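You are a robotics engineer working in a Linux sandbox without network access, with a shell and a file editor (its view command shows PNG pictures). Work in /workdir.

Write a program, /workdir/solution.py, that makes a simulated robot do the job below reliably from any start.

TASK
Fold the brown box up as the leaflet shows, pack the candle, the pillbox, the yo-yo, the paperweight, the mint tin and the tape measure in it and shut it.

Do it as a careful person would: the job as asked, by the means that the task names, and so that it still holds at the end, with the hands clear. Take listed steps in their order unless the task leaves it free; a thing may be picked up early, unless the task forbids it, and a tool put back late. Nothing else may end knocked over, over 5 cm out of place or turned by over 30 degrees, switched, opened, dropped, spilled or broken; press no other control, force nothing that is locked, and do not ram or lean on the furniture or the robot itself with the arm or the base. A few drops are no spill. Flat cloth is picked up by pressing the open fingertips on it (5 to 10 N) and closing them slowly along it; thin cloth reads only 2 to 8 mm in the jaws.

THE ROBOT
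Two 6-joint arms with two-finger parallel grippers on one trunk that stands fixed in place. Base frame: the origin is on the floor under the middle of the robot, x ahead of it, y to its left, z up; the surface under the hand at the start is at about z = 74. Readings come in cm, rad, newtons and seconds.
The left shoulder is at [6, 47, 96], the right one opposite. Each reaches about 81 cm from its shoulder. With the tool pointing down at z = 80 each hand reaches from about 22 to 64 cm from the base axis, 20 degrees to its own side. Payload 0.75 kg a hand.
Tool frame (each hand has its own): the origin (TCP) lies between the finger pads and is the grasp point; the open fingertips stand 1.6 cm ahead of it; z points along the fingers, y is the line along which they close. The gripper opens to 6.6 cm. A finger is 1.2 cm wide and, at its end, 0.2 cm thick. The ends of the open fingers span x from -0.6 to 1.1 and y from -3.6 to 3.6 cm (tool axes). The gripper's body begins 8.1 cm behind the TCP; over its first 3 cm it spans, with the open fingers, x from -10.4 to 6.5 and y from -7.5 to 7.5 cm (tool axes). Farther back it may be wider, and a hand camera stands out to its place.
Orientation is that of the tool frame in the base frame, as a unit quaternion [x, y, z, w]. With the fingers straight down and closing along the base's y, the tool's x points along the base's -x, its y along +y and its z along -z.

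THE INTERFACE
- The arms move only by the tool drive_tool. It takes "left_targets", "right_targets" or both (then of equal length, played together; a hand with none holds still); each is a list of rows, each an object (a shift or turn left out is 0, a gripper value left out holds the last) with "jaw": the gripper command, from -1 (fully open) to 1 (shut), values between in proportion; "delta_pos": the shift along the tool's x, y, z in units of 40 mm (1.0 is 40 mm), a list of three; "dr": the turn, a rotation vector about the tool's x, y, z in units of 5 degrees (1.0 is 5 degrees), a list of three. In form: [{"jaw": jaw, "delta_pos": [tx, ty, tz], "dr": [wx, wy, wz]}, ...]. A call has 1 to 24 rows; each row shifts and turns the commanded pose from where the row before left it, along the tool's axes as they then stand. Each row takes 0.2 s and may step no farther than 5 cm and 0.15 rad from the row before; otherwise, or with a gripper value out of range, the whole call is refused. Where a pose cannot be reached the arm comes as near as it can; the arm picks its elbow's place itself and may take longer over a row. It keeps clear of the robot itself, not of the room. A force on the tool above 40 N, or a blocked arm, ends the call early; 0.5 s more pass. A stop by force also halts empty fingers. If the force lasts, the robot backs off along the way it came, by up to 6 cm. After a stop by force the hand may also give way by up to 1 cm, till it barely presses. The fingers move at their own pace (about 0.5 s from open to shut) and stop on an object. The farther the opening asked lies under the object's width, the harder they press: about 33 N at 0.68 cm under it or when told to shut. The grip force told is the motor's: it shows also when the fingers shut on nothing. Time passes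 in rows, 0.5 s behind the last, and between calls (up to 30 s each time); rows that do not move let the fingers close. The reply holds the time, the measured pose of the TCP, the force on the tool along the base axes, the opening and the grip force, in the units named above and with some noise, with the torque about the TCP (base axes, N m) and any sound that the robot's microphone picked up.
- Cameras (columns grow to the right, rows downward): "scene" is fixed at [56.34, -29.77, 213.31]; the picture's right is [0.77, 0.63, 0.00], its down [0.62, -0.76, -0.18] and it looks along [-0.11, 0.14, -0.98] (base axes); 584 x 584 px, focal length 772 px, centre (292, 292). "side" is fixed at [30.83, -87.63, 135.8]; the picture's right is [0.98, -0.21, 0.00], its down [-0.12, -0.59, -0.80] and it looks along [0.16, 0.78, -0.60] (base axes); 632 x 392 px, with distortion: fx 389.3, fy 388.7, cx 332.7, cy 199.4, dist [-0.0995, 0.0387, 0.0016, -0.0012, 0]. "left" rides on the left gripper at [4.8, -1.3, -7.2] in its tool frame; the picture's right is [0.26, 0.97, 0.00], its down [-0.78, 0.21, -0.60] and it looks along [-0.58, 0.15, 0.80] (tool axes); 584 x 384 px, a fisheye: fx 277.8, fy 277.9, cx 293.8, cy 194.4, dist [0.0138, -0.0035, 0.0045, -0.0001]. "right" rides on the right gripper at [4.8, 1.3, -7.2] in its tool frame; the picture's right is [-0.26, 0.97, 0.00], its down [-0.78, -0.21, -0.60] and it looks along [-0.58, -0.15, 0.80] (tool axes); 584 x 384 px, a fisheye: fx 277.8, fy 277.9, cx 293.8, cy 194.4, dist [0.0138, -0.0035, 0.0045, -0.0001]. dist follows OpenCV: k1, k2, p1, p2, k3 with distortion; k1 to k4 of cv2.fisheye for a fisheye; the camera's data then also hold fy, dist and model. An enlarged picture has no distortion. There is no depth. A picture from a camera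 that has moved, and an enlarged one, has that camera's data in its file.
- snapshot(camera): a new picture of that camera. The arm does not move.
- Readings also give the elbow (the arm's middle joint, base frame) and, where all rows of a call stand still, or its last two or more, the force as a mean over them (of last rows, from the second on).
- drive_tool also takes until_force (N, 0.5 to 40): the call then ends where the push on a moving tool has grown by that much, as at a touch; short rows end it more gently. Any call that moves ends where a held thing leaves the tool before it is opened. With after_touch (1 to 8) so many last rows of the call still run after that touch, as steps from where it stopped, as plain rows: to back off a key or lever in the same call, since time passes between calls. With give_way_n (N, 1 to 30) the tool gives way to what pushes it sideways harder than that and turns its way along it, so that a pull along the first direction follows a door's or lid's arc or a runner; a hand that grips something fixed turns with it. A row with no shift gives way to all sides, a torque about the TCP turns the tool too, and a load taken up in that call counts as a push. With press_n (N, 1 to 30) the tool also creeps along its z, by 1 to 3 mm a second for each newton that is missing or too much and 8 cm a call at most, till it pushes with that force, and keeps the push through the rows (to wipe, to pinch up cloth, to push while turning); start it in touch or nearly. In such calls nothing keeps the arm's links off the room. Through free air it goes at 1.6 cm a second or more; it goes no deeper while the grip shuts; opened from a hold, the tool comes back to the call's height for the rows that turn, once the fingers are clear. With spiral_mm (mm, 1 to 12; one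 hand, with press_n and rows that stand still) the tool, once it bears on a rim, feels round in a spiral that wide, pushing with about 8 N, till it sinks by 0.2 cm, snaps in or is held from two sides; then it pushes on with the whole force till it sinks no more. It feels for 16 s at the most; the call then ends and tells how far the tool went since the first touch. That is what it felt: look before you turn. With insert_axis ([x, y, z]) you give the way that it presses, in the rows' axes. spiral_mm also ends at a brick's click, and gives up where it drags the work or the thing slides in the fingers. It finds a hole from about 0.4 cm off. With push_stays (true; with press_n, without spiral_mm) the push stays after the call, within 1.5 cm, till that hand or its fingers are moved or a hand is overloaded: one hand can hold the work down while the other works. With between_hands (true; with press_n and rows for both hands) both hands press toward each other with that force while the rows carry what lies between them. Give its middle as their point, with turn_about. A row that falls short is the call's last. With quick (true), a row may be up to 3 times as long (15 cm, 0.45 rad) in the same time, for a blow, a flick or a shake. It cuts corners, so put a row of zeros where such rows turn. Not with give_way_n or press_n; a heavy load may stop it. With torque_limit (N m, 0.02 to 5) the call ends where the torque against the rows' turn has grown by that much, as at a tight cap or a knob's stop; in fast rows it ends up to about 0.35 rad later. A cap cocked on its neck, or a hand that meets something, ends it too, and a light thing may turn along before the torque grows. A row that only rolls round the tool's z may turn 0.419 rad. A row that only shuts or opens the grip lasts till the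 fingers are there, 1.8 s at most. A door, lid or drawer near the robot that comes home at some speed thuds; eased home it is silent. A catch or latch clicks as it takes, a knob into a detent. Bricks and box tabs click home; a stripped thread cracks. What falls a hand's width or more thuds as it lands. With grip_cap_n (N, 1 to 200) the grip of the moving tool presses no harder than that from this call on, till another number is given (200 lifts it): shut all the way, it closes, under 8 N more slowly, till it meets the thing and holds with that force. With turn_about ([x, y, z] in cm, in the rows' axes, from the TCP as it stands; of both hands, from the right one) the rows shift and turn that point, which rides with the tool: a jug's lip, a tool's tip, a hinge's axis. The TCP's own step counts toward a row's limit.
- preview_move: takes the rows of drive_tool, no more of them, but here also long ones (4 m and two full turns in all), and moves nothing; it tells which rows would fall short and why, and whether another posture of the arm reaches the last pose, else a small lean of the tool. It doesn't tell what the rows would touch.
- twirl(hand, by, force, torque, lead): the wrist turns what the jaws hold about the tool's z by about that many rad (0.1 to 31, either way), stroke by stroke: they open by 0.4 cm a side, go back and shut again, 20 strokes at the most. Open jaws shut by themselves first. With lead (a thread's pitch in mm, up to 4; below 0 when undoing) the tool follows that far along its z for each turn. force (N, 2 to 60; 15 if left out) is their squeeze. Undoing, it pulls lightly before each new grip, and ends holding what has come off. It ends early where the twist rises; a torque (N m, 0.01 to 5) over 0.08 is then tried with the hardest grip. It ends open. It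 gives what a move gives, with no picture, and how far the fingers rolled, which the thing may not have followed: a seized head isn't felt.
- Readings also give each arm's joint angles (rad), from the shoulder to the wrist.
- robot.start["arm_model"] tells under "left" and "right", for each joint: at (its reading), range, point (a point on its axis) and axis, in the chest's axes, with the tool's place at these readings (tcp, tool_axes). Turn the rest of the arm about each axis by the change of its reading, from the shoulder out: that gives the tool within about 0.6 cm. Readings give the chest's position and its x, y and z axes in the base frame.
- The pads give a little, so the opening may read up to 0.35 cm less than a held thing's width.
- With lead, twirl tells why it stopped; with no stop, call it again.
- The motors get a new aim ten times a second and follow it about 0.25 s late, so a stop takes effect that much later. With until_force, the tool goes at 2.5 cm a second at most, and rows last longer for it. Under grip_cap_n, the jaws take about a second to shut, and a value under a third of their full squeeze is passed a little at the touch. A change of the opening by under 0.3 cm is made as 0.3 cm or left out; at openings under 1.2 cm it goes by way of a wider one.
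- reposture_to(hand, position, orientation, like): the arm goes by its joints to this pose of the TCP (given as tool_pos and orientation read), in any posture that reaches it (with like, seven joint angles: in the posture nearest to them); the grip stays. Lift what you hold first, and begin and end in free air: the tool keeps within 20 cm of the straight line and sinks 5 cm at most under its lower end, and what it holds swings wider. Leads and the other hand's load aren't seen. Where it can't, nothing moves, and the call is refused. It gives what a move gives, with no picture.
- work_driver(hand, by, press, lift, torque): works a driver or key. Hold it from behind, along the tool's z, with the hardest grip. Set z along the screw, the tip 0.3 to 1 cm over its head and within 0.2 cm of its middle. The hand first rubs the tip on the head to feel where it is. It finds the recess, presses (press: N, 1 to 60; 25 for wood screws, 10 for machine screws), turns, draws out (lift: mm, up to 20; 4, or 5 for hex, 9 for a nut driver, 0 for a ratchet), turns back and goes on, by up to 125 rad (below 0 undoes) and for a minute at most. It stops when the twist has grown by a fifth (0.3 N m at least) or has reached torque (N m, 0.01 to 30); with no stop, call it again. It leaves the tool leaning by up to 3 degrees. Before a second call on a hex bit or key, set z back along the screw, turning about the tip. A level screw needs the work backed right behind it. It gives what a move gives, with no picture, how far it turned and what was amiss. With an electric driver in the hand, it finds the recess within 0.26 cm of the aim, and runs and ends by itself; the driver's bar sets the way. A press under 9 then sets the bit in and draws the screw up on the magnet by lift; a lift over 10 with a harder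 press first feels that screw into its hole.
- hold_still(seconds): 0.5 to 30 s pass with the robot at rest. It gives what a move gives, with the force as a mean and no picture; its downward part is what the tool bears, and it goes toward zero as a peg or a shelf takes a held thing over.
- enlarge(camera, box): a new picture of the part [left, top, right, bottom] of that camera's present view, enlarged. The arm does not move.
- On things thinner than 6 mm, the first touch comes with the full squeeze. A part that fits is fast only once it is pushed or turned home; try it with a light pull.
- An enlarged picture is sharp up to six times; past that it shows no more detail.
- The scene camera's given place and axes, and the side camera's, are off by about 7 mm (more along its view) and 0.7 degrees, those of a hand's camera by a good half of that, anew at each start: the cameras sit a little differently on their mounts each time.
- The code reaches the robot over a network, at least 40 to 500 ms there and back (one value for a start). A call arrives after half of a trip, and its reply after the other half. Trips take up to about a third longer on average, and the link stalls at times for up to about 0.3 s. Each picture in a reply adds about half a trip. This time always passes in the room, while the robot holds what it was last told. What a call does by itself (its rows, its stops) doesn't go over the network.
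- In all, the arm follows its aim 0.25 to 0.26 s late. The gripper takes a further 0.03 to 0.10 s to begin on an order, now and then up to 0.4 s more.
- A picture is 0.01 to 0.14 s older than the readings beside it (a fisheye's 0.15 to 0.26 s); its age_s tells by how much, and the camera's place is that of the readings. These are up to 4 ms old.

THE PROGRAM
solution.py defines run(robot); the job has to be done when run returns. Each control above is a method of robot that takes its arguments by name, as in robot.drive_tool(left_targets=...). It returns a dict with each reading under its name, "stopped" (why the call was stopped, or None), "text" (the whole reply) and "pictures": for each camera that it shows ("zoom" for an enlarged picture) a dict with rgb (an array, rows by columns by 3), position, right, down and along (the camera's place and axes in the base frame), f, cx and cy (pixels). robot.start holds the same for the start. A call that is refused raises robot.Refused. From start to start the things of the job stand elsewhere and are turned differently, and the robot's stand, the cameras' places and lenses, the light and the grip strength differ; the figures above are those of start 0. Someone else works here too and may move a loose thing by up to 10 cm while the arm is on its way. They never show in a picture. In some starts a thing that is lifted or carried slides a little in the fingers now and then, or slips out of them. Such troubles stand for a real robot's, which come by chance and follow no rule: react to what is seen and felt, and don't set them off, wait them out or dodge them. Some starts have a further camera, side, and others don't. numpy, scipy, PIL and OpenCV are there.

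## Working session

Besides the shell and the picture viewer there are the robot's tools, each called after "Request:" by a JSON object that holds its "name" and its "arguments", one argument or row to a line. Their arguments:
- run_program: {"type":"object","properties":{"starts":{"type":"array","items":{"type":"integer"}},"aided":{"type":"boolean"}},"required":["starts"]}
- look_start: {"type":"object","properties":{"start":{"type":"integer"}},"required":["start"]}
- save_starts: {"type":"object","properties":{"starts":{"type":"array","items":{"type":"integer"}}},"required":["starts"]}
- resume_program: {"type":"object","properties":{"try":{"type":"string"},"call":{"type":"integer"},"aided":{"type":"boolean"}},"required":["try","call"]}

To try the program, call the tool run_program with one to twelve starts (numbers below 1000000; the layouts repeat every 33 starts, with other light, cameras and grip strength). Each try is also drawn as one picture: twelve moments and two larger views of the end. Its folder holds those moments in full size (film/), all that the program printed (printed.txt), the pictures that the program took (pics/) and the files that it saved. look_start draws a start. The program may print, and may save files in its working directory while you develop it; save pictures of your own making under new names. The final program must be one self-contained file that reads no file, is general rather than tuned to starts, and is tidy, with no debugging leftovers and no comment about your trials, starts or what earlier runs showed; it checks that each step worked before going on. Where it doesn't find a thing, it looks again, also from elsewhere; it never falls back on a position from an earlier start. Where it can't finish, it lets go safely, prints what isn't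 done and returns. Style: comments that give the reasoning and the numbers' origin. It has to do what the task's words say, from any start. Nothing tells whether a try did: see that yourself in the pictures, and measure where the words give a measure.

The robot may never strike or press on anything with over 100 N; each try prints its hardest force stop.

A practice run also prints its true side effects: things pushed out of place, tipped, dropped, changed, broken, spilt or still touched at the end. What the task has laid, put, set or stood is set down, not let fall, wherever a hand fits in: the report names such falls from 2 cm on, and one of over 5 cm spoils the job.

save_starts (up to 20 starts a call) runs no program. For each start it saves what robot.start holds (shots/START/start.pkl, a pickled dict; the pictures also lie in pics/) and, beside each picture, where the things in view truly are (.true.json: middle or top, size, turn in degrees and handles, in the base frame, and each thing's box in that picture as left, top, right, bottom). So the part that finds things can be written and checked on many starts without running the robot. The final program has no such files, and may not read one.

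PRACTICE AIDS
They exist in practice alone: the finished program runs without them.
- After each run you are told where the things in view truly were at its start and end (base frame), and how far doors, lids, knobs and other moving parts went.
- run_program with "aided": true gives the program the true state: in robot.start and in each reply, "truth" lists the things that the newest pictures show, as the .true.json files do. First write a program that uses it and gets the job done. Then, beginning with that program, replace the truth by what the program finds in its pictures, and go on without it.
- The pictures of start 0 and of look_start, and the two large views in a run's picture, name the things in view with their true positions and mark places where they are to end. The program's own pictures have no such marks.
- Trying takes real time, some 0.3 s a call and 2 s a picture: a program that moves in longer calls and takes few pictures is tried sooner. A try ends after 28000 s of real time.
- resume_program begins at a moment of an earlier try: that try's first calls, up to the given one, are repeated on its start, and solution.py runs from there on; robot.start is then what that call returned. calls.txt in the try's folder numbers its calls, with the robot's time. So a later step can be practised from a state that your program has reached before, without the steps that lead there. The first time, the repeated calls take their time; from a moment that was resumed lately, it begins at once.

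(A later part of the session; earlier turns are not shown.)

View /workdir/runs/122_start192/film.png

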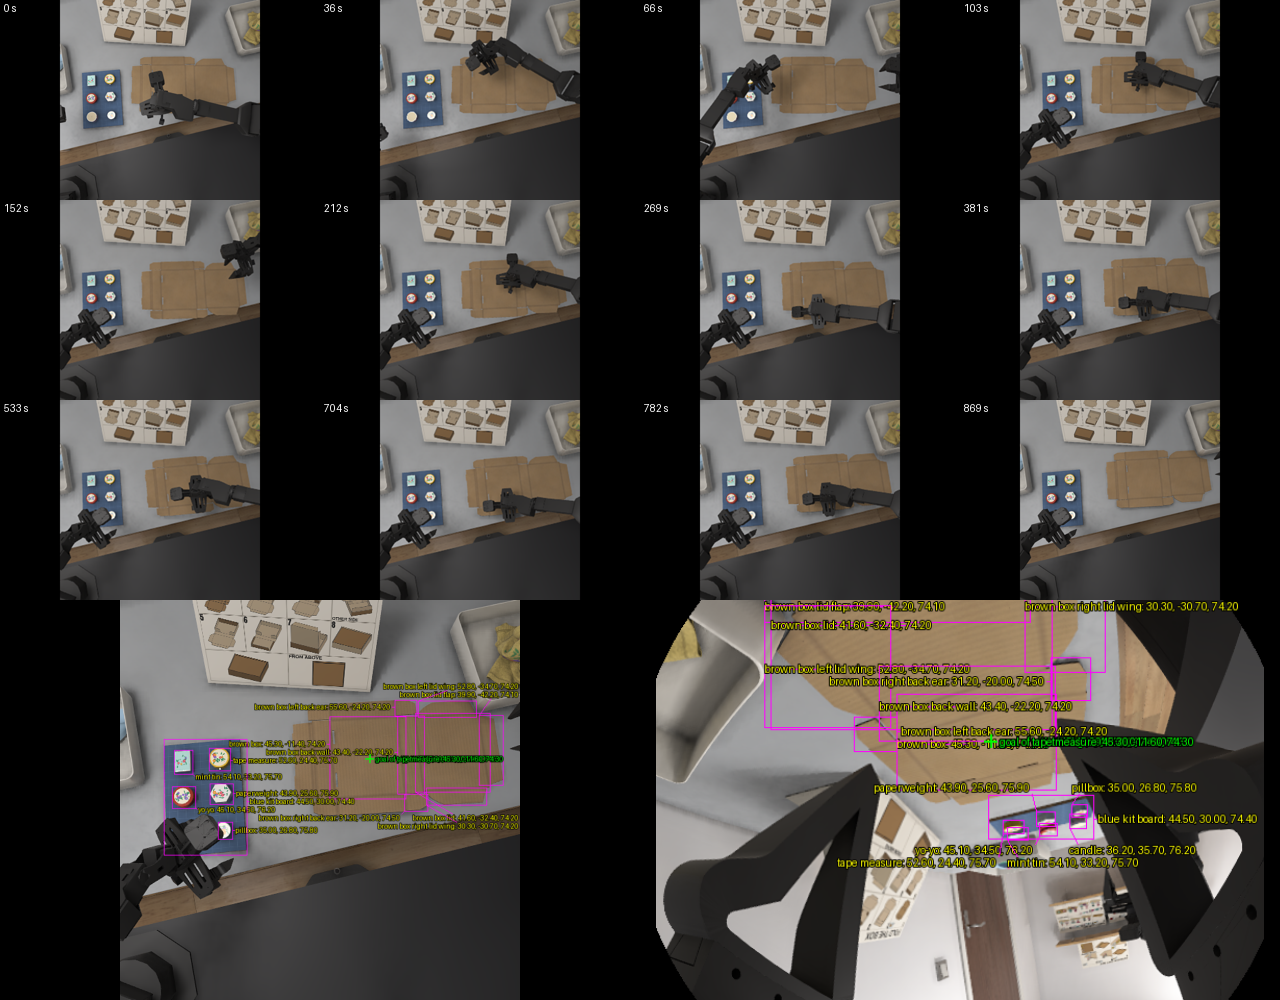

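```bash
cd /workdir; cat s/b_arms.py
```

```text
# -------------------------------------------------------------------------------------------------- motion

class Snag(Exception):
    """A move ended early; the step backs off, looks and tries again."""


class Unfinished(Exception):
    """A step cannot be done."""


class Rig:
    """The robot, its newest readings and its two arms."""

    def __init__(self, robot):
        self.robot, self.reply, self.clicks = robot, robot.start, 0
        self.right, self.left = Arm(self, "right"), Arm(self, "left")
        self.arms = (self.right, self.left)

    def call(self, control, **arguments):
        self.reply = {**self.reply, **getattr(self.robot, control)(**arguments)}      # pictures come without readings
        for line in re.findall(r"heard:.*", self.reply["text"]):
            self.clicks += line.count("click")
        return self.reply

    def picture(self, camera, room, part=None):
        if part is None:
            picture = self.call("snapshot", camera=camera)["pictures"][camera]
        else:
            picture = self.call("enlarge", camera=camera, box=[int(k) for k in part])["pictures"]["zoom"]
        return Camera(picture, self.bodies(), room)

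    def bodies(self):
        return np.concatenate([arm.body() for arm in self.arms])


class Arm:
    """Moves a hand to true poses: it allows for the joints' zero errors, their friction and the wanted push."""

    def __init__(self, rig, hand):
        self.rig, self.hand = rig, hand
        self.zero = np.zeros(6)         # true joint angles less their readings
        self.mount = np.zeros(6)        # error of the hand camera's given place and axes
        self.way = np.zeros(6)          # side of its dead band that each joint stands on, -1 to 1
        self.trim = np.zeros(3)         # shift of the aim that the last goal turned out to need
        self.push = np.zeros(3)         # force to exert, base axes
        self.opening, self.cap, self.cap_sent = WIDE, 200, 200
        self.sent = self.command()      # the commanded pose, from which rows count
        self.goal, self.aimed = self.pose(), self.joints()
        self.in_step = True             # whether `sent` is known to be what the robot holds
        self.loaded = False             # whether it carries a thing

    def read(self, name):
        return self.rig.reply[f"{self.hand}_{name}"]

    def reading(self):
        return Pose(vec(*self.read("tool_pos")), Rotation.from_quat(self.read("orientation")).as_matrix())

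    def joints(self):
        return vec(*self.read("joint angles"))[[0, 1, 3, 4, 5, 6]]      # the third reading is no real joint

    def pose(self):
        """The true pose; the tool reading adds the digits that the rounded joint readings lack."""
        q = self.joints()
        return forward(self.hand, q + self.zero).shifted(self.reading().p - forward(self.hand, q).p)

    def command(self):
        """The commanded pose, as the readings betray it: the hand hangs below it, 0.13 cm less for each newton."""
        here = self.reading()
        q = inverse(self.hand, here.p, here.R)
        return forward(self.hand, q - sag_of(self.hand, q)).shifted(-0.13 * self.read("ft_force")[2] * UP)

    def body(self):
        return body_of(self.hand, self.joints() + self.zero, self.read("width"))

    def is_up(self):
        return self.pose().tips[2] > TABLE + 8

    def sweep(self, pose):
        """Balls that cover the arm on its way to `pose`."""
        return np.concatenate([body_of(self.hand, q) for q in np.linspace(self.joints(), self.solve(pose), 5)])

    def solve(self, pose):
        q = inverse(self.hand, pose.p, pose.R)
        if np.isnan(q).any():
            raise Snag(f"a pose is out of the {self.hand} arm's reach")
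        return q

    def aim(self, pose):
        """The pose to command so that the hand comes to `pose` and pushes as asked."""
        q = self.solve(pose.shifted(self.trim))
        self.way = np.clip(self.way + (q - self.aimed) / 0.0012, -1, 1)
        p, _, points, axes = linkage(self.hand, q)
        give = SOFTNESS * (np.cross(axes, p - points) @ self.push) / 100
        # While pressing, the shoulder's dead band must stay taken up toward the push, or the push is lost.
        self.way[1] = np.clip(self.way[1] + give[1] / 0.003, -1, 1)
        sag = sag_of(self.hand, q)
        friction = (DEAD_BAND + DEAD_BAND_PER_SAG * abs(sag)) * self.way
        self.goal, self.aimed = pose.opened(None), q
        return forward(self.hand, np.clip(q - self.zero - sag + friction + give, *(JOINT_RANGE + (0.01, -0.01)).T))

    def stations_to(self, pose, last, quick):
        """The commanded poses, a row apart, that lead from the command `last` to `pose`."""
        aim = self.aim(pose)
        if pose.opening is not None:
            self.opening = pose.opening
        shift, twist = aim.p - last.p, rotation_vector(last.R.T @ aim.R)
        count = int(max(np.linalg.norm(shift) / 4.8, np.linalg.norm(twist) / 0.148) / (3 if quick else 1)) + 1
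        return [Pose(last.p + shift * k, last.R @ spin(twist * k), self.opening)
                for k in np.arange(1, count + 1) / count]

    def follow(self, poses, quick=False):
        """Pass through the poses, about one to a row."""
        poses = list(poses)
        for pose in poses:
            self.solve(pose.shifted(self.trim))
        while poses:
            stations, owners = [], []
            while poses and len(stations) < 20:
                more = self.stations_to(poses[0], stations[-1] if stations else self.sent, quick)
                stations += more
                owners += [poses.pop(0)] * len(more)
            for first in range(0, len(stations), 24):
                row = self.send(stations[first:first + 24], quick)
                if row is not None:
                    poses = owners[first + row:] + poses
                    self.aimed = self.joints() + self.zero
                    break

    def send(self, stations, quick):
        """Drive through the stations. Returns the one to go on from if a harmless stop broke the call off."""
        rows = [{"jaw": float(np.clip(1 - 2 * b.opening / WIDE, -1, 1)), "delta_pos": list((b.p - a.p) @ a.R / 4),
                 "dr": list(np.degrees(rotation_vector(a.R.T @ b.R)) / 5)}
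                for a, b in zip([self.sent] + stations, stations)]
        options = {"quick": True} if quick else {}
        if self.cap != self.cap_sent:
            options["grip_cap_n"] = self.cap_sent = self.cap
        reply = self.rig.call("drive_tool", **{f"{self.hand}_targets": rows}, **options)
        short = re.search(r"out of reach.*", reply["text"])       # a row that falls short is the call's last
        trouble = reply["stopped"] or (short and short[0])
        where = re.search(r"row (\d+)", trouble or "")
        row = min(int(where[1]) if where else len(rows), len(rows)) - 1
        self.sent = stations[row]
        if not trouble:
            return None
        self.opening = self.sent.opening
        if not reply["stopped"]:
            self.in_step = False
            raise Snag(f"the {self.hand} hand fell short")
        # Any stop sets the command of both hands to where they stand, and so ends their pushes.
        for arm in self.rig.arms:
            arm.sent = arm.command()
        if "left the tool" in trouble and not self.loaded:
            # A flap that slides out of a pinch is part of folding it.
            for arm in self.rig.arms:
                if arm is not self and arm.push.any():
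                    arm.stay()
            return row
        for arm in self.rig.arms:
            arm.stand()
        raise Snag(re.split(r"[;(]", trouble.split(": ", 1)[-1])[0].strip())

    def stand(self):
        """Take the present pose as the goal."""
        self.goal, self.aimed = self.pose(), self.joints() + self.zero
        self.push, self.trim = np.zeros(3), np.zeros(3)

    def straight(self, *stops, step=3.0, start=None):
        """Poses on straight lines through the stops."""
        poses, last = [], start or self.goal
        for stop in stops:
            shift, twist = stop.p - last.p, rotation_vector(last.R.T @ stop.R)
            count = int(max(np.linalg.norm(shift) / step, np.linalg.norm(twist) / min(0.11, step / 20))) + 1
            poses += [Pose(last.p + shift * k, last.R @ spin(twist * k), stop.opening)
                      for k in np.arange(1, count + 1) / count]
            last = stop
        return poses

    def line(self, *stops, step=3.0):
        self.follow(self.straight(*stops, step=step))

    def travel(self, pose, height=9.0):
        """Go up till the fingertips are `height` over the table, across by the joints, and down to `pose`."""
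        def lifted(k):
            return eased(self.hand, k.shifted(UP * max(0.0, TABLE + height - k.tips[2])), spare=-0.25)

        start, end = lifted(self.goal), lifted(pose)
        self.trim = self.trim / 2
        a, b = self.solve(start), self.solve(end)
        count = int(max(abs(b - a)[:3].sum() / 0.1, abs(b - a)[3:].max() / 0.3)) + 1
        across = [forward(self.hand, a + (b - a) * k / count).opened(pose.opening) for k in range(1, count + 1)]
        # Quick rows cut corners unless a still row stands in each; the last lets the arm come to rest.
        rise = self.straight(start) + [start] if np.linalg.norm(start.p - self.goal.p) > 0.3 else []
        drop = [end] + self.straight(pose, start=end) if np.linalg.norm(end.p - pose.p) > 0.3 else []
        self.follow(rise + across + drop + [pose], quick=True)

    def stay(self, rows=1):
        self.follow([self.goal] * rows)

    def settle(self, within=0.1, tries=3):
        """Close the gap that friction leaves between goal and pose."""
        for _ in range(tries):
            gap = self.goal.p - self.pose().p
            if np.linalg.norm(gap) <= within:
                return
            self.trim = np.clip(self.trim + 0.8 * gap, -0.7, 0.7)       # a larger gap is a contact, not friction
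            self.stay()

    def bear(self, reading):
        """Press down till the force reads so much; about 10 N of that is the shoulder's friction."""
        self.push = -UP * max(reading - 14, 4)
        self.stay(2)
        for _ in range(4):
            if self.pose().p[2] < self.goal.p[2] - 0.9:
                raise Snag("the fingertips found nothing to press on")
            missing = reading - self.read("ft_force")[2]
            if missing < 2.5:
                return
            self.push = self.push - UP * min(missing, 13) * 0.9
            self.stay(2)

    def ease_off(self):
        """Press less where the force nears the 40 N at which the robot stops."""
        excess = np.linalg.norm(self.read("ft_force")) - 29
        self.push = self.push * np.clip(1 - excess / max(np.linalg.norm(self.push), 1), 0.6, 1)

    def unload(self, rise=0.0):
        """End the push before the hand moves on, or it would drag the card along."""
        if self.push.any() or rise:
            self.push = np.zeros(3)
            self.follow([self.goal.shifted(rise * UP)] * 2)

    def grip(self, opening, cap=200):
        self.opening, self.cap = opening, cap
        self.stay(2)
        return self.read("width")

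    def back_off(self):
        """Let go and draw the fingers out along their own length, from wherever a move ended."""
        self.stand()
        here, self.cap = self.pose(), 200
        if here.tips[2] < TABLE + 14:
            # Opening a rolled hand jabs its lower fingertip downward, where it can stick in the card.
            up = here.shifted((0.3 + abs(here.R[2, 1])) * UP)
            up, out = up.opened(min(self.read("width") + 1.5, WIDE)), up.shifted(-3 * here.R[:, 2])
            out, clear = (eased(self.hand, out.shifted(k * UP)) for k in (0, 7))
            for stops in ([up.opened(None)] * 2, [up] * 2, [out], [clear]):
                with contextlib.suppress(Snag):     # each part of the way out is worth trying
                    self.line(*stops)
        self.regain_step()

    def regain_step(self):
        """A row that fell short leaves the command unknown; a move by the joints sets it to the reading."""
        if not self.in_step:
            here = self.reading()
            with contextlib.suppress(self.rig.robot.Refused):       # as it is close to the other hand
                self.rig.call("reposture_to", hand=self.hand, position=list(here.p + UP),
                              orientation=list(Rotation.from_matrix(here.R).as_quat()), like=self.read("joint angles"))
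                self.in_step = True
            self.sent = self.command()
            self.stand()
```

```bash
cd /workdir; sed -n 260,452p runs/122_start192/trace.txt | grep -E "w0.0/|STOP" | cut -c1-130; echo; sed -n 1,75p runs/122_start192/trace.txt | grep -E "w0.0/|STOP" | cut -c1-130; sed -n 75,122p runs/122_start192/trace.txt >/dev/null; cat w/t34.py; cat w/dev.py
```

```text
339 513 r 2  [-11.85  -0.     0.15] e [ 0.18 -0.31 -0.16] F [-3. -6. 24.] p30 w0.0/5.78 f9.2 way [-1  1  0  1  1 -1] t [0.1 0.2 0.
340 514 r 3  [-11.84   0.     0.51] e [ 0.16 -0.3  -0.19] F [-6. -9. 23.] p30 w0.0/5.76 f8.6 way [-1  1 -1  1  1 -1] t [0.1 0.2 0.
341 516 r 4  [-11.84   0.     0.51] e [ 0.18 -0.28 -0.18] F [-4. -7. 25.] p30 w0.0/5.74 f19.7 way [-1  1 -1  1  1 -1] t [0.1 0.2 0
342 517 r 4  [-11.76   0.     1.04] e [ 0.2  -0.25 -0.41] F [-3. -6. 19.] p30 w0.0/3.7 f0.0 way [-1  1 -1  1  1 -1] t [0.1 0.2 0.1
343 518 r 2  [-11.76   0.     1.64] e [ 0.26 -0.17  0.03] F [ 3.  3. -8.] p0 w0.0/1.18 f0.1 way [-1 -1 -1 -1  1  1] t [0.1 0.2 0.1
361 549 r 2  [-11.85   0.     0.16] e [ 0.28 -0.13 -0.16] F [-2. -4. 23.] p32 w0.0/5.93 f9.8 way [-1  1 -1  1  1 -1] t [0.1 0.2 0.
362 551 r 3  [-11.84  -0.     0.52] e [ 0.25 -0.12 -0.19] F [-4. -5. 22.] p32 w0.0/5.87 f9.4 way [-1  1 -1  1  1 -1] t [0.1 0.2 0.
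363 552 r 4  [-11.84  -0.     0.52] e [ 0.26 -0.12 -0.19] F [ 1.  0. 24.] p32 w0.0/5.85 f19.0 way [-1  1 -1  1  1 -1] t [0.1 0.2 0
STOP stopped in row 4 (right hand): the force on the tool passed its limit at 40 N (the readings are from after the stop); the com
364 554 r 4  [-11.76   0.     1.05] e [-0.09 -0.02 -0.42] F [3. 4. 2.] p0 w0.0/6.16 f0.2 way [-1  1 -1  1  1 -1] t [0. 0. 0.]
365 555 r 2  [-11.85  -0.02   1.23] e [ 0.27 -0.16  0.15] F [ 2.  2. -7.] p0 w0.0/2.19 f0.0 way [-1 -1 -1  0  1  1] t [0. 0. 0.]
389 591 r 2  [-11.85  -0.     0.15] e [ 0.26 -0.29 -0.15] F [-2. -4. 25.] p32 w0.0/5.89 f9.2 way [ 0  1  0  1  0 -1] t [-0.1  0.2 
390 592 r 3  [-11.84   0.     0.52] e [ 0.24 -0.26 -0.17] F [ -7. -10.  24.] p32 w0.0/5.85 f8.6 way [-1  1 -1  1  1 -1] t [-0.1  0
391 594 r 4  [-11.84   0.     0.52] e [ 0.24 -0.26 -0.16] F [-6. -9. 24.] p32 w0.0/5.83 f19.2 way [-1  1 -1  1  1 -1] t [-0.1  0.2
392 595 r 4  [-11.76  -0.     1.05] e [-0.03 -0.19 -0.3 ] F [ -8. -10.  25.] p32 w0.0/4.67 f9.3 way [-1  1 -1  1  1 -1] t [-0.1  0
393 596 r 2  [-11.64   0.     1.46] e [ 0.43 -0.27 -0.91] F [-3. -4. 14.] p32 w0.0/1.73 f0.1 way [-1  1 -1  1  1 -1] t [-0.1  0.2 
394 597 r 2  [-11.64   0.     2.06] e [ 0.28 -0.06  0.1 ] F [ 1.  1. -6.] p0 w0.0/0.0 f8.6 way [-1 -1 -1  0  1  1] t [-0.1  0.2 -0
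414 630 r 2  [-11.85  -0.     0.15] e [ 0.21  0.09 -0.15] F [ 1.  1. 26.] p39 w0.0/5.91 f9.3 way [ 0  1 -1  1  1 -1] t [-0.1  0.3 
415 631 r 3  [-11.84  -0.     0.52] e [ 0.19  0.09 -0.18] F [-2. -1. 24.] p39 w0.0/5.87 f8.7 way [-1  1 -1  1  1 -1] t [-0.1  0.3 
416 633 r 4  [-11.84  -0.     0.52] e [ 0.2   0.09 -0.17] F [-2. -2. 24.] p39 w0.0/5.85 f19.5 way [-1  1 -1  1  1 -1] t [-0.1  0.3
417 634 r 4  [-11.76  -0.     1.05] e [ 0.05  0.07 -0.26] F [-7. -8. 26.] p39 w0.0/5.22 f16.7 way [-1  1 -1  1  1 -1] t [-0.1  0.3
418 636 r 2  [-11.63   0.     1.46] e [ 0.65 -0.44 -1.27] F [ 4.  1. 15.] p39 w0.0/0.0 f26.0 way [-1  1 -1  1  1 -1] t [-0.1  0.3 
419 638 r 3  [-11.63   0.     2.06] e [0.16 0.1  0.09] F [ 4.  4. -8.] p0 w0.0/0.0 f26.0 way [-1 -1 -1  0  1  1] t [-0.1  0.3  0.1
436 668 r 2  [-11.85  -0.     0.14] e [ 0.31  0.09 -0.16] F [ 0. -1. 26.] p33 w0.0/6.0 f9.0 way [ 1  1 -1  0 -1  0] t [ 0.   0.3 -
437 669 r 3  [-11.84   0.     0.52] e [ 0.3   0.1  -0.17] F [-4. -6. 23.] p33 w0.0/5.95 f9.1 way [-1  1 -1  1  1 -1] t [ 0.   0.3 
438 671 r 4  [-11.84   0.     0.52] e [ 0.22  0.09 -0.15] F [-1. -1. 24.] p33 w0.0/5.76 f19.7 way [-1  1 -1  1  1 -1] t [ 0.   0.3
439 672 r 4  [-11.76   0.     1.06] e [-0.17  0.05 -0.36] F [-8. -6. 23.] p33 w0.0/4.2 f19.4 way [-1  1 -1  1  1 -1] t [ 0.   0.3 
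440 674 r 2  [-11.76   0.     1.66] e [0.24 0.17 0.1 ] F [ 4.  5. -7.] p0 w0.0/0.63 f0.0 way [-1 -1 -1 -1  1  1] t [ 0.   0.3 -0.1
457 704 r 2  [-11.85   0.     0.15] e [ 0.32  0.11 -0.14] F [-0. -1. 22.] p31 w0.0/5.97 f9.4 way [ 1  1 -1 -1 -1  1] t [-0.   0.3 
458 706 r 3  [-11.84  -0.     0.52] e [ 0.31  0.1  -0.17] F [-3. -5. 21.] p31 w0.0/5.91 f9.1 way [-1  1 -1  1  1 -1] t [-0.   0.3 
459 707 r 4  [-11.84  -0.     0.52] e [ 0.    0.13 -0.19] F [-4. -5. 22.] p31 w0.0/5.09 f18.9 way [-1  1 -1  1  1 -1] t [-0.   0.3
460 709 r 4  [-11.76  -0.     1.06] e [-0.22  0.13 -0.39] F [-7. -6. 22.] p31 w0.0/4.22 f18.9 way [-1  1 -1  1  1 -1] t [-0.   0.3
461 710 r 2  [-11.76  -0.     1.66] e [0.06 0.01 0.19] F [ 0.  1. -8.] p0 w0.0/1.63 f0.0 way [-1 -1 -1 -1  1  1] t [-0.   0.3 -0.1
478 740 r 2  [-11.85  -0.     0.15] e [ 0.32  0.   -0.14] F [ 2.  0. 21.] p32 w0.0/6.02 f9.7 way [ 0  1 -1  1  1 -1] t [ 0.   0.2 
479 742 r 3  [-11.84   0.     0.52] e [ 0.32  0.03 -0.17] F [-3. -4. 21.] p32 w0.0/5.97 f8.9 way [-1  1 -1  1  1 -1] t [ 0.   0.2 
480 744 r 4  [-11.84   0.     0.52] e [-0.04  0.01 -0.17] F [-3. -5. 21.] p32 w0.0/4.85 f13.4 way [-1  1 -1  1  1 -1] t [ 0.   0.2
481 745 r 4  [-11.76  -0.     1.06] e [-0.23  0.04 -0.37] F [-8. -7. 20.] p32 w0.0/4.24 f18.9 way [-1  1 -1  1  1 -1] t [ 0.   0.2
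482 746 r 2  [-11.76  -0.     1.66] e [ 0.15 -0.04  0.14] F [ 3.  4. -7.] p0 w0.0/1.06 f0.0 way [-1 -1 -1  0  1  1] t [ 0.   0.2 -
502 779 r 2  [-11.85  -0.     0.15] e [ 0.28  0.05 -0.12] F [ 2.  1. 25.] p36 w0.0/5.95 f8.9 way [ 0  1 -1  1  0 -1] t [-0.   0.3 
503 781 r 3  [-11.84   0.     0.52] e [ 0.26  0.04 -0.17] F [-4. -5. 23.] p36 w0.0/5.91 f8.8 way [-1  1 -1  1  1 -1] t [-0.   0.3 
504 782 r 4  [-11.84   0.     0.52] e [ 0.26  0.04 -0.17] F [ 1.  3. 25.] p36 w0.0/5.87 f19.6 way [-1  1 -1  1  1 -1] t [-0.   0.3
505 784 r 4  [-11.76  -0.     1.06] e [-0.12  0.02 -0.36] F [-4. -4. 24.] p36 w0.0/4.24 f18.6 way [-1  1 -1  1  1 -1] t [-0.   0.3
506 786 r 2  [-11.76  -0.     1.66] e [0.11 0.04 0.18] F [-1. -1. -6.] p0 w0.0/0.68 f0.1 way [-1 -1 -1  0  1  1] t [-0.   0.3  0. 
525 818 r 2  [-11.85   0.     0.15] e [ 0.35  0.09 -0.14] F [ 0.  1. 27.] p37 w0.0/6.02 f8.7 way [ 0  1 -1  1  0 -1] t [0.1 0.3 0.
526 820 r 3  [-11.84   0.     0.52] e [ 0.36  0.12 -0.15] F [-4. -3. 25.] p37 w0.0/5.97 f10.1 way [-1  1 -1  1  1 -1] t [0.1 0.3 0
527 821 r 4  [-11.84   0.     0.52] e [ 0.23  0.09 -0.17] F [-2. -1. 26.] p37 w0.0/5.64 f19.0 way [-1  1 -1  1  1 -1] t [0.1 0.3 0
528 822 r 4  [-11.76   0.     1.06] e [-0.12  0.09 -0.37] F [-7. -8. 26.] p37 w0.0/4.24 f9.7 way [-1  1 -1  1  1 -1] t [0.1 0.3 0.
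529 824 r 2  [-11.76   0.     1.66] e [0.37 0.18 0.2 ] F [ 5.  5. -7.] p0 w0.0/2.15 f0.2 way [-1 -1 -1  0  1  1] t [0.1 0.3 0. ]
546 854 r 2  [-11.85   0.     0.14] e [ 0.31  0.04 -0.13] F [-1. -0. 24.] p31 w0.0/5.95 f9.7 way [ 0  1 -1  1  0 -1] t [ 0.1  0.2 
547 856 r 3  [-11.84  -0.     0.52] e [ 0.29  0.04 -0.17] F [-6. -8. 22.] p31 w0.0/5.89 f9.3 way [-1  1 -1  1  1 -1] t [ 0.1  0.2 
548 857 r 4  [-11.84  -0.     0.52] e [ 0.21  0.05 -0.14] F [-3. -3. 25.] p31 w0.0/5.62 f18.0 way [-1  1 -1  1  1 -1] t [ 0.1  0.2
549 858 r 4  [-11.76  -0.     1.06] e [-0.05  0.05 -0.33] F [-8. -8. 24.] p31 w0.0/4.22 f19.0 way [-1  1 -1  1  1 -1] t [ 0.1  0.2
550 860 r 2  [-11.76  -0.     1.66] e [0.11 0.12 0.09] F [ 4.  4. -7.] p0 w0.0/1.27 f0.1 way [-1 -1 -1  0  1  1] t [ 0.1  0.2 -0.1

109 141 r 2  [-11.85  -0.     0.16] e [ 0.29  0.05 -0.18] F [-3. -5. 25.] p35 w0.0/5.99 f9.1 way [-1  1 -1  0  0  0] t [0.2 0.  0.
110 142 r 3  [-11.84   0.     0.52] e [ 0.27  0.05 -0.19] F [-4. -7. 24.] p35 w0.0/5.95 f9.7 way [-1  1 -1  1  1 -1] t [0.2 0.  0.
111 144 r 4  [-11.76  -0.     1.06] e [ 1.22 -0.08 -0.53] F [ 4.  2. 18.] p35 w0.0/3.25 f0.1 way [-1  1 -1  1  1 -1] t [0.2 0.  0.
112 146 r 3  [-11.76  -0.     1.66] e [ 0.27 -0.03 -0.1 ] F [ 4.  7. -7.] p0 w0.0/0.34 f0.0 way [-1 -1 -1  0  1  1] t [0.2 0.  0. 
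import re,glob,sys,collections
tot=collections.defaultdict(list)
for d in sorted(sum((glob.glob(f'/workdir/runs/{k}_start*') for k in sys.argv[1:]),[])):
    out=open(d+'/out.txt').read(); line=d.split('_')[-1]
    for m in re.finditer(r'STEP (\d+) folding the ([a-z ]+)\n(.*?)(?=STEP|\Z)',out,re.S):
        h=m[2]; key={'tuck':'K','wall top':'T'}.get(h) or ''.join(w[0] for w in h.split())
        seq=[]; prev=''
        for l in m[3].split('\n'):
            if l.startswith('  look') and not prev.startswith('  carry'):
                a=re.search(rf'\b{key}(-?\d+)',l); seq.append(a[1] if a else '?')
            if l.startswith(('  look','  carry')): prev=l
        line+=f' | {key} '+','.join(seq); tot[key].append(len(seq))
    print(line)
for k,v in tot.items(): print(k,sorted(collections.Counter(v).items()))


# =============================================================== DEV
import pickle, builtins, traceback, time, os
np.set_printoptions(precision=2, suppress=True, linewidth=200)
_log = open('out.txt', 'w')
def print(*a): builtins.print(*a, file=_log, flush=True)
def tname(h): return 'brown box ' + h.replace('far', 'left').replace('near', 'right').replace('wing', 'lid wing').replace('tuck', 'lid flap')
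def short(h): return {'front wall': 'F', 'wall top': 'T', 'inner wall': 'I', 'back wall': 'B', 'lid': 'L', 'tuck': 'K'}.get(h) or ''.join(w[0] for w in h.split())
_call = Rig.call
def call(self, control, **k):
    r = _call(self, control, **k); self.n = getattr(self, 'n', 0) + 1
    if 'truth' in r:
        self.newest = {x['name'] for x in r['truth']}; self.truth = {**getattr(self, 'truth', {}), **{x['name']: x for x in r['truth']}}
    if control == 'drive_tool' and r.get('stopped'): print('   STOP', self.n, r['stopped'][11:70]); builtins.print('STOP', r['stopped'], file=_trace)
    if 'out of reach' in r['text']: print('   ', self.n, [l[:200] for l in r['text'].split('\n') if 'out of reach' in l])
    for l in re.findall(r'heard:.*', r['text']): print('   ', self.n, l[:80])
    return r
Rig.call = call
_trace = open('trace.txt', 'w'); JOB = []
def extra(arm, b, goal):
    T = getattr(arm.rig, 'truth', None); st = getattr(JOB[0], 'step', None)
    if not T or 'brown box' not in T: return []
    h = st.hinges[-1] if st and st.hinges else 'lid'
    return ['r', (np.degrees(rotation_vector(arm.pose().R @ goal.R.T)) @ b.R).round(1), 'box', b.local(vec(*T['brown box']['centre']))[:2].round(1), T['brown box'].get('tilt'), T.get(tname(h), {}).get('now')]
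_send = Arm.send
def send(self, rows, quick):
    goal = self.goal
    try: return _send(self, rows, quick)
    finally:
        b = JOB[0].box; builtins.print(self.rig.n, f'{self.rig.reply["time_s"]:.0f}', self.hand[0], len(rows), 'Q' * quick, b.local(goal.tips), 'e', (self.pose().tips - goal.tips) @ b.R, 'F', vec(*self.read('ft_force')).round(), f'p{np.linalg.norm(self.push):.0f} w{self.opening:.1f}/{self.read("width")} f{self.read("finger_force")}',
            *extra(self, b, goal), 'way', self.way.round().astype(int), 't', self.trim.round(1), file=_trace, flush=True)
Arm.send = send
_pic = Rig.picture
def picture(self, camera, room, part=None):
    c = _pic(self, camera, room, part); c.raw = dict(next(iter(self.reply['pictures'].values()))); c.name = camera; return c
Rig.picture = picture
def keep(c): return dict(raw=c.raw, p=c.p, R=c.R, bodies=c.bodies, name=c.name)
def plain(b): return (b.origin, b.yaw, dict(b.angles))
ARM = ('zero', 'mount', 'way', 'trim', 'aimed', 'push', 'opening', 'cap', 'cap_sent', 'in_step')
class Dev(Job):
    def __init__(self, robot):
        JOB.append(self); self.k = 0; self.tb = None; self.data = None
        if not RESUME:
            super().__init__(robot); self.whole.raw = robot.start['pictures']['scene']; self.whole.name = 'scene'; self.rig.n = 0
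            self.rig.truth = {x['name']: x for x in robot.start.get('truth', [])}; return
        s = pickle.load(open('/workdir/runs/' + RESUME, 'rb')); robot.start['pictures'] = {'scene': s['whole']['raw']}
        super().__init__(robot); cam = lambda d: Camera(d['raw'], d['bodies']).placed(d['p'], d['R'])
        self.whole = cam(s['whole']); self.whole.raw = s['whole']['raw']; self.whole.name = 'scene'
        self.box, self.blank = Box(*s['box']), Box(*s['blank']); self.tb = s['tb']; self.saved = s['overviews']
        self.overviews = [cam(d) for d in s['overviews']]; self.map_room()
        names = [k.name for k in self.steps]; self.steps = self.steps[[k[:7] if s['step'][:7] == 'packing' or FROM else k for k in names].index(FROM[:7] or (s['step'][:7] if s['step'][:7] == 'packing' else s['step'])):]
        self.rig.n, self.rig.truth, self.rig.clicks = s['n'], s['truth'], s['clicks']
        for h, a in self.arms.items():
            a.__dict__.update(s[h][0]); a.sent, a.goal = Pose(*s[h][1]), Pose(*s[h][2])
    def mark(self, step):
        s = dict(whole=keep(self.whole), box=plain(self.box), blank=plain(self.blank), tb=self.tb, step=step.name, n=self.rig.n, truth=self.rig.truth, clicks=self.rig.clicks,
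                 overviews=self.saved if RESUME else [keep(c) for c in self.overviews])
        for h, a in self.arms.items(): s[h] = ({k: getattr(a, k) for k in ARM}, tuple(a.sent), tuple(a.goal))
        pickle.dump(s, open(f'state_{self.rig.n}.pkl', 'wb'))
    def true_box(self):
        T = self.rig.truth; t = T['brown box']; b = Box((*t['centre'][:2], TABLE), t['yaw'] % 360 - 180, {h: T.get(tname(h), {}).get('now', 0) for h in HINGES})
        if tname('lid') in T:
            p = b.local(vec(*T[tname('lid')]['pivot'])); a = np.degrees(np.arctan2(p[2] - .15, -8.65 - p[1])); b.angles['back wall'] = a if a > 4 else 0
        return b
    def store(self, kind, c, **more):
        self.k += 1
        pickle.dump(dict(kind=kind, cam=keep(c), box=plain(self.box), truth=self.rig.truth, newest=getattr(self.rig, 'newest', None), n=self.rig.n, tb=self.tb, **more), open(f'd{self.k:03d}_{kind}.pkl', 'wb'))
    def scene(self, points=None):
        self.last = super().scene(points); return self.last
    def hand_view(self, arm):
        r = super().hand_view(arm); self.slant = r[0]; return r
    def look(self, hinges=(), earlier=None):
        before = plain(self.box)
        try: super().look(hinges, earlier)
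        finally: self.store('look', self.last, before=before, hinges=hinges, slant=keep(self.slant))
        A = self.box.angles; t = self.true_box() if self.rig.truth else None
        fr = lambda h: t and tname('lid' if h == 'back wall' else h) in self.rig.newest
        off = lambda h: fr(h) and abs(t.angles[h] - A[h]) > 3
        print(f'  look {self.rig.n} t{self.rig.reply["time_s"]:.0f}', self.box.origin[:2].round(1), round(self.box.yaw), *(['err', np.r_[self.box.origin[:2] - t.origin[:2], self.box.yaw - t.yaw].round(1)] if t and VERBOSE else []),
              ' '.join(f'{short(h)}{A[h]:.0f}' + (f'/{t.angles[h]:.0f}' if fr(h) else '') for h in HINGES if h in hinges or abs(A[h] - before[2][h]) > 3 or off(h)))
    def box_has_moved(self):
        b = self.box; m = super().box_has_moved()
        if m: print('   glance', self.rig.n, (self.box.origin - b.origin)[:2], self.box.yaw - b.yaw); self.store('glance', self.last)
        return m
    def find_things(self):
        self.mark(self.step); F = super().find_things(); self.store('things', self.last); T = self.rig.truth
        print('  things', ' '.join(f'{k.name[:4]}' + ('?' if k.name not in F else (str(self.box.local(F[k.name].foot)[:2].round(1)) if self.box.holds(F[k.name].foot) or VERBOSE > 1 else '') + (f' e{e:.1f}' if (e := np.linalg.norm(F[k.name].foot[:2] - T[k.name]['centre'][:2]) if k.name in T else 0) > .6 else '')) for k in KINDS))
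        return F
    def note(self, text):
        if text == 'none': return
        if text[:4] == 'lift': return print(text[4:])
        if not self.rig.truth: return
        c = self.rig.picture('scene', None, self.whole.frame_round(self.box.point(vec(0, 3, 5) + np.array([[-12, -10, 0], [12, 10, 0], [-12, 10, 0], [12, -10, 0]])))); t = self.true_box()
        print('    ', text, ' '.join(f'{short(h)}{t.angles[h]:.0f}' for h in HINGES if tname(h) in self.rig.newest or h == 'back wall'), self.box.local(t.origin)[:2].round(1), 'tilt', self.rig.truth['brown box'].get('tilt'),
              'err', (self.right.pose().p - self.right.goal.p).round(1), self.box.local(self.left.pose().tips).round(1))
    def calibrate(self, arm):
        super().calibrate(arm); print('cal', arm.hand, len(self.sightings), np.degrees(arm.zero), arm.mount[:3], 't', self.rig.reply['time_s'])
    def survey(self):
        super().survey(); r = self.room
        print('survey', len(self.overviews), 'board', round((r.off_board < 0).sum() * .16), r.grid.xy[r.off_board < 0].mean(0).round(), 'hidden', len(r.hidden), r.hidden.mean(0)[:2].round() if len(r.hidden) else '', 't', self.rig.reply['time_s'])
        if UNTIL == 'survey': self.mark(self.steps[0]); raise SystemExit
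    def prepare(self):
        if not RESUME: super().prepare()
        self.begun = True
    def way(self, need):
        w = super().way(need); e = place_of(self.room, self.box).ease(need.hand, need.ways[w])[0]
        if e < .4 or w != next(iter(need.ways)): print('   way', need.hand[0], w, round(e, 1))
        return w
    def work_through(self, step, later):
        self.mark(step); print('STEP', self.rig.n, step.name)
        if UNTIL and step.name.startswith(UNTIL): raise SystemExit
        self.snags = 0; self.step = step
        if RESUME and FROM[:8] == 'packing+' and isinstance(step, Pack): step.set_in = {k.name for k in KINDS[:int(FROM[8:] or 6)]}
        super().work_through(step, later)
    def attempt(self, work, hinges=()):
        def w():
            try: work()
            except Snag:
                self.snags = getattr(self, 'snags', 0) + 1
                if self.snags > (6 if isinstance(getattr(self, 'step', 0), Pack) else 2) and VERBOSE == 2: print(traceback.format_exc()[-500:]); raise SystemExit
                raise
        super().attempt(w, hinges)
_carry = Carry.run
def carry_run(self, job, place): print('  carry to', place.origin[:2], place.yaw); _carry(self, job, place)
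Carry.run = carry_run
_take = Pack.take
def take(self, job, thing, move):
    R = move.pick.R; print('  move', job.rig.n, thing.kind.name, move.hand, thing.foot[:2].round(1), '->', move.put.tips[:2].round(1), 'pitch', round(np.degrees(np.arccos(min(-R[2, 2], 1)))), 'packs' * move.packs)
    try: m = _take(self, job, thing, move)
    finally: job.store('hand', job.slant, thing=(thing.kind.name, thing.foot, thing.heading))
    print('     seen', (m.pick.p - move.pick.p)[:2], 'w', job.arms[move.hand].read('width')); return m
Pack.take = take
_slide = Pack.slide
def slide(job, a, b): print('  slide', job.rig.n, job.box.local(a.tips).round(1), job.box.local(b.tips).round(1)); _slide(job, a, b)
Pack.slide = staticmethod(slide)
def run(robot):
    try: Dev(robot).run()
    except SystemExit: pass
    except Exception: print(traceback.format_exc()[-900:])
def front_note(job, text, save=False):
    c = job.rig.picture('scene', None, job.whole.frame_round(job.box.point(np.array([[-10, 7, 2], [10, 10, 5.]])), 2)); T = job.rig.truth
    print('    ', text, ' '.join(f'{short(h)}{T[tname(h)]["now"]:.0f}' for h in HINGES if tname(h) in job.rig.newest), 'w', job.left.read('width'), job.left.read('finger_force'), 'tips', job.box.local(job.left.pose().tips), 'box', job.box.local(vec(*T['brown box']['centre'])))
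_through = RollFront.through
def through(self, job, rows, pitch, push, x=-2.0):
    _through(self, job, rows, pitch, push, x)
    if VERBOSE > 2 and job.rig.truth and rows: front_note(job, f'thru {rows[-1][0]:.1f},{rows[-1][1]:.1f}')
RollFront.through = through
_grip = Arm.grip
def grip(self, opening, cap=200):
    w = _grip(self, opening, cap)
    if VERBOSE > 2 and self.hand == 'left' and self.rig.truth and isinstance(getattr(JOB[0], 'step', 0), RollFront): front_note(JOB[0], 'grip')
    return w
Arm.grip = grip
_steer = Shut.steer
def steer(self, job, arm, way):
    if VERBOSE > 1: job.note('swung')
    _steer(self, job, arm, way)
Shut.steer = steer
```

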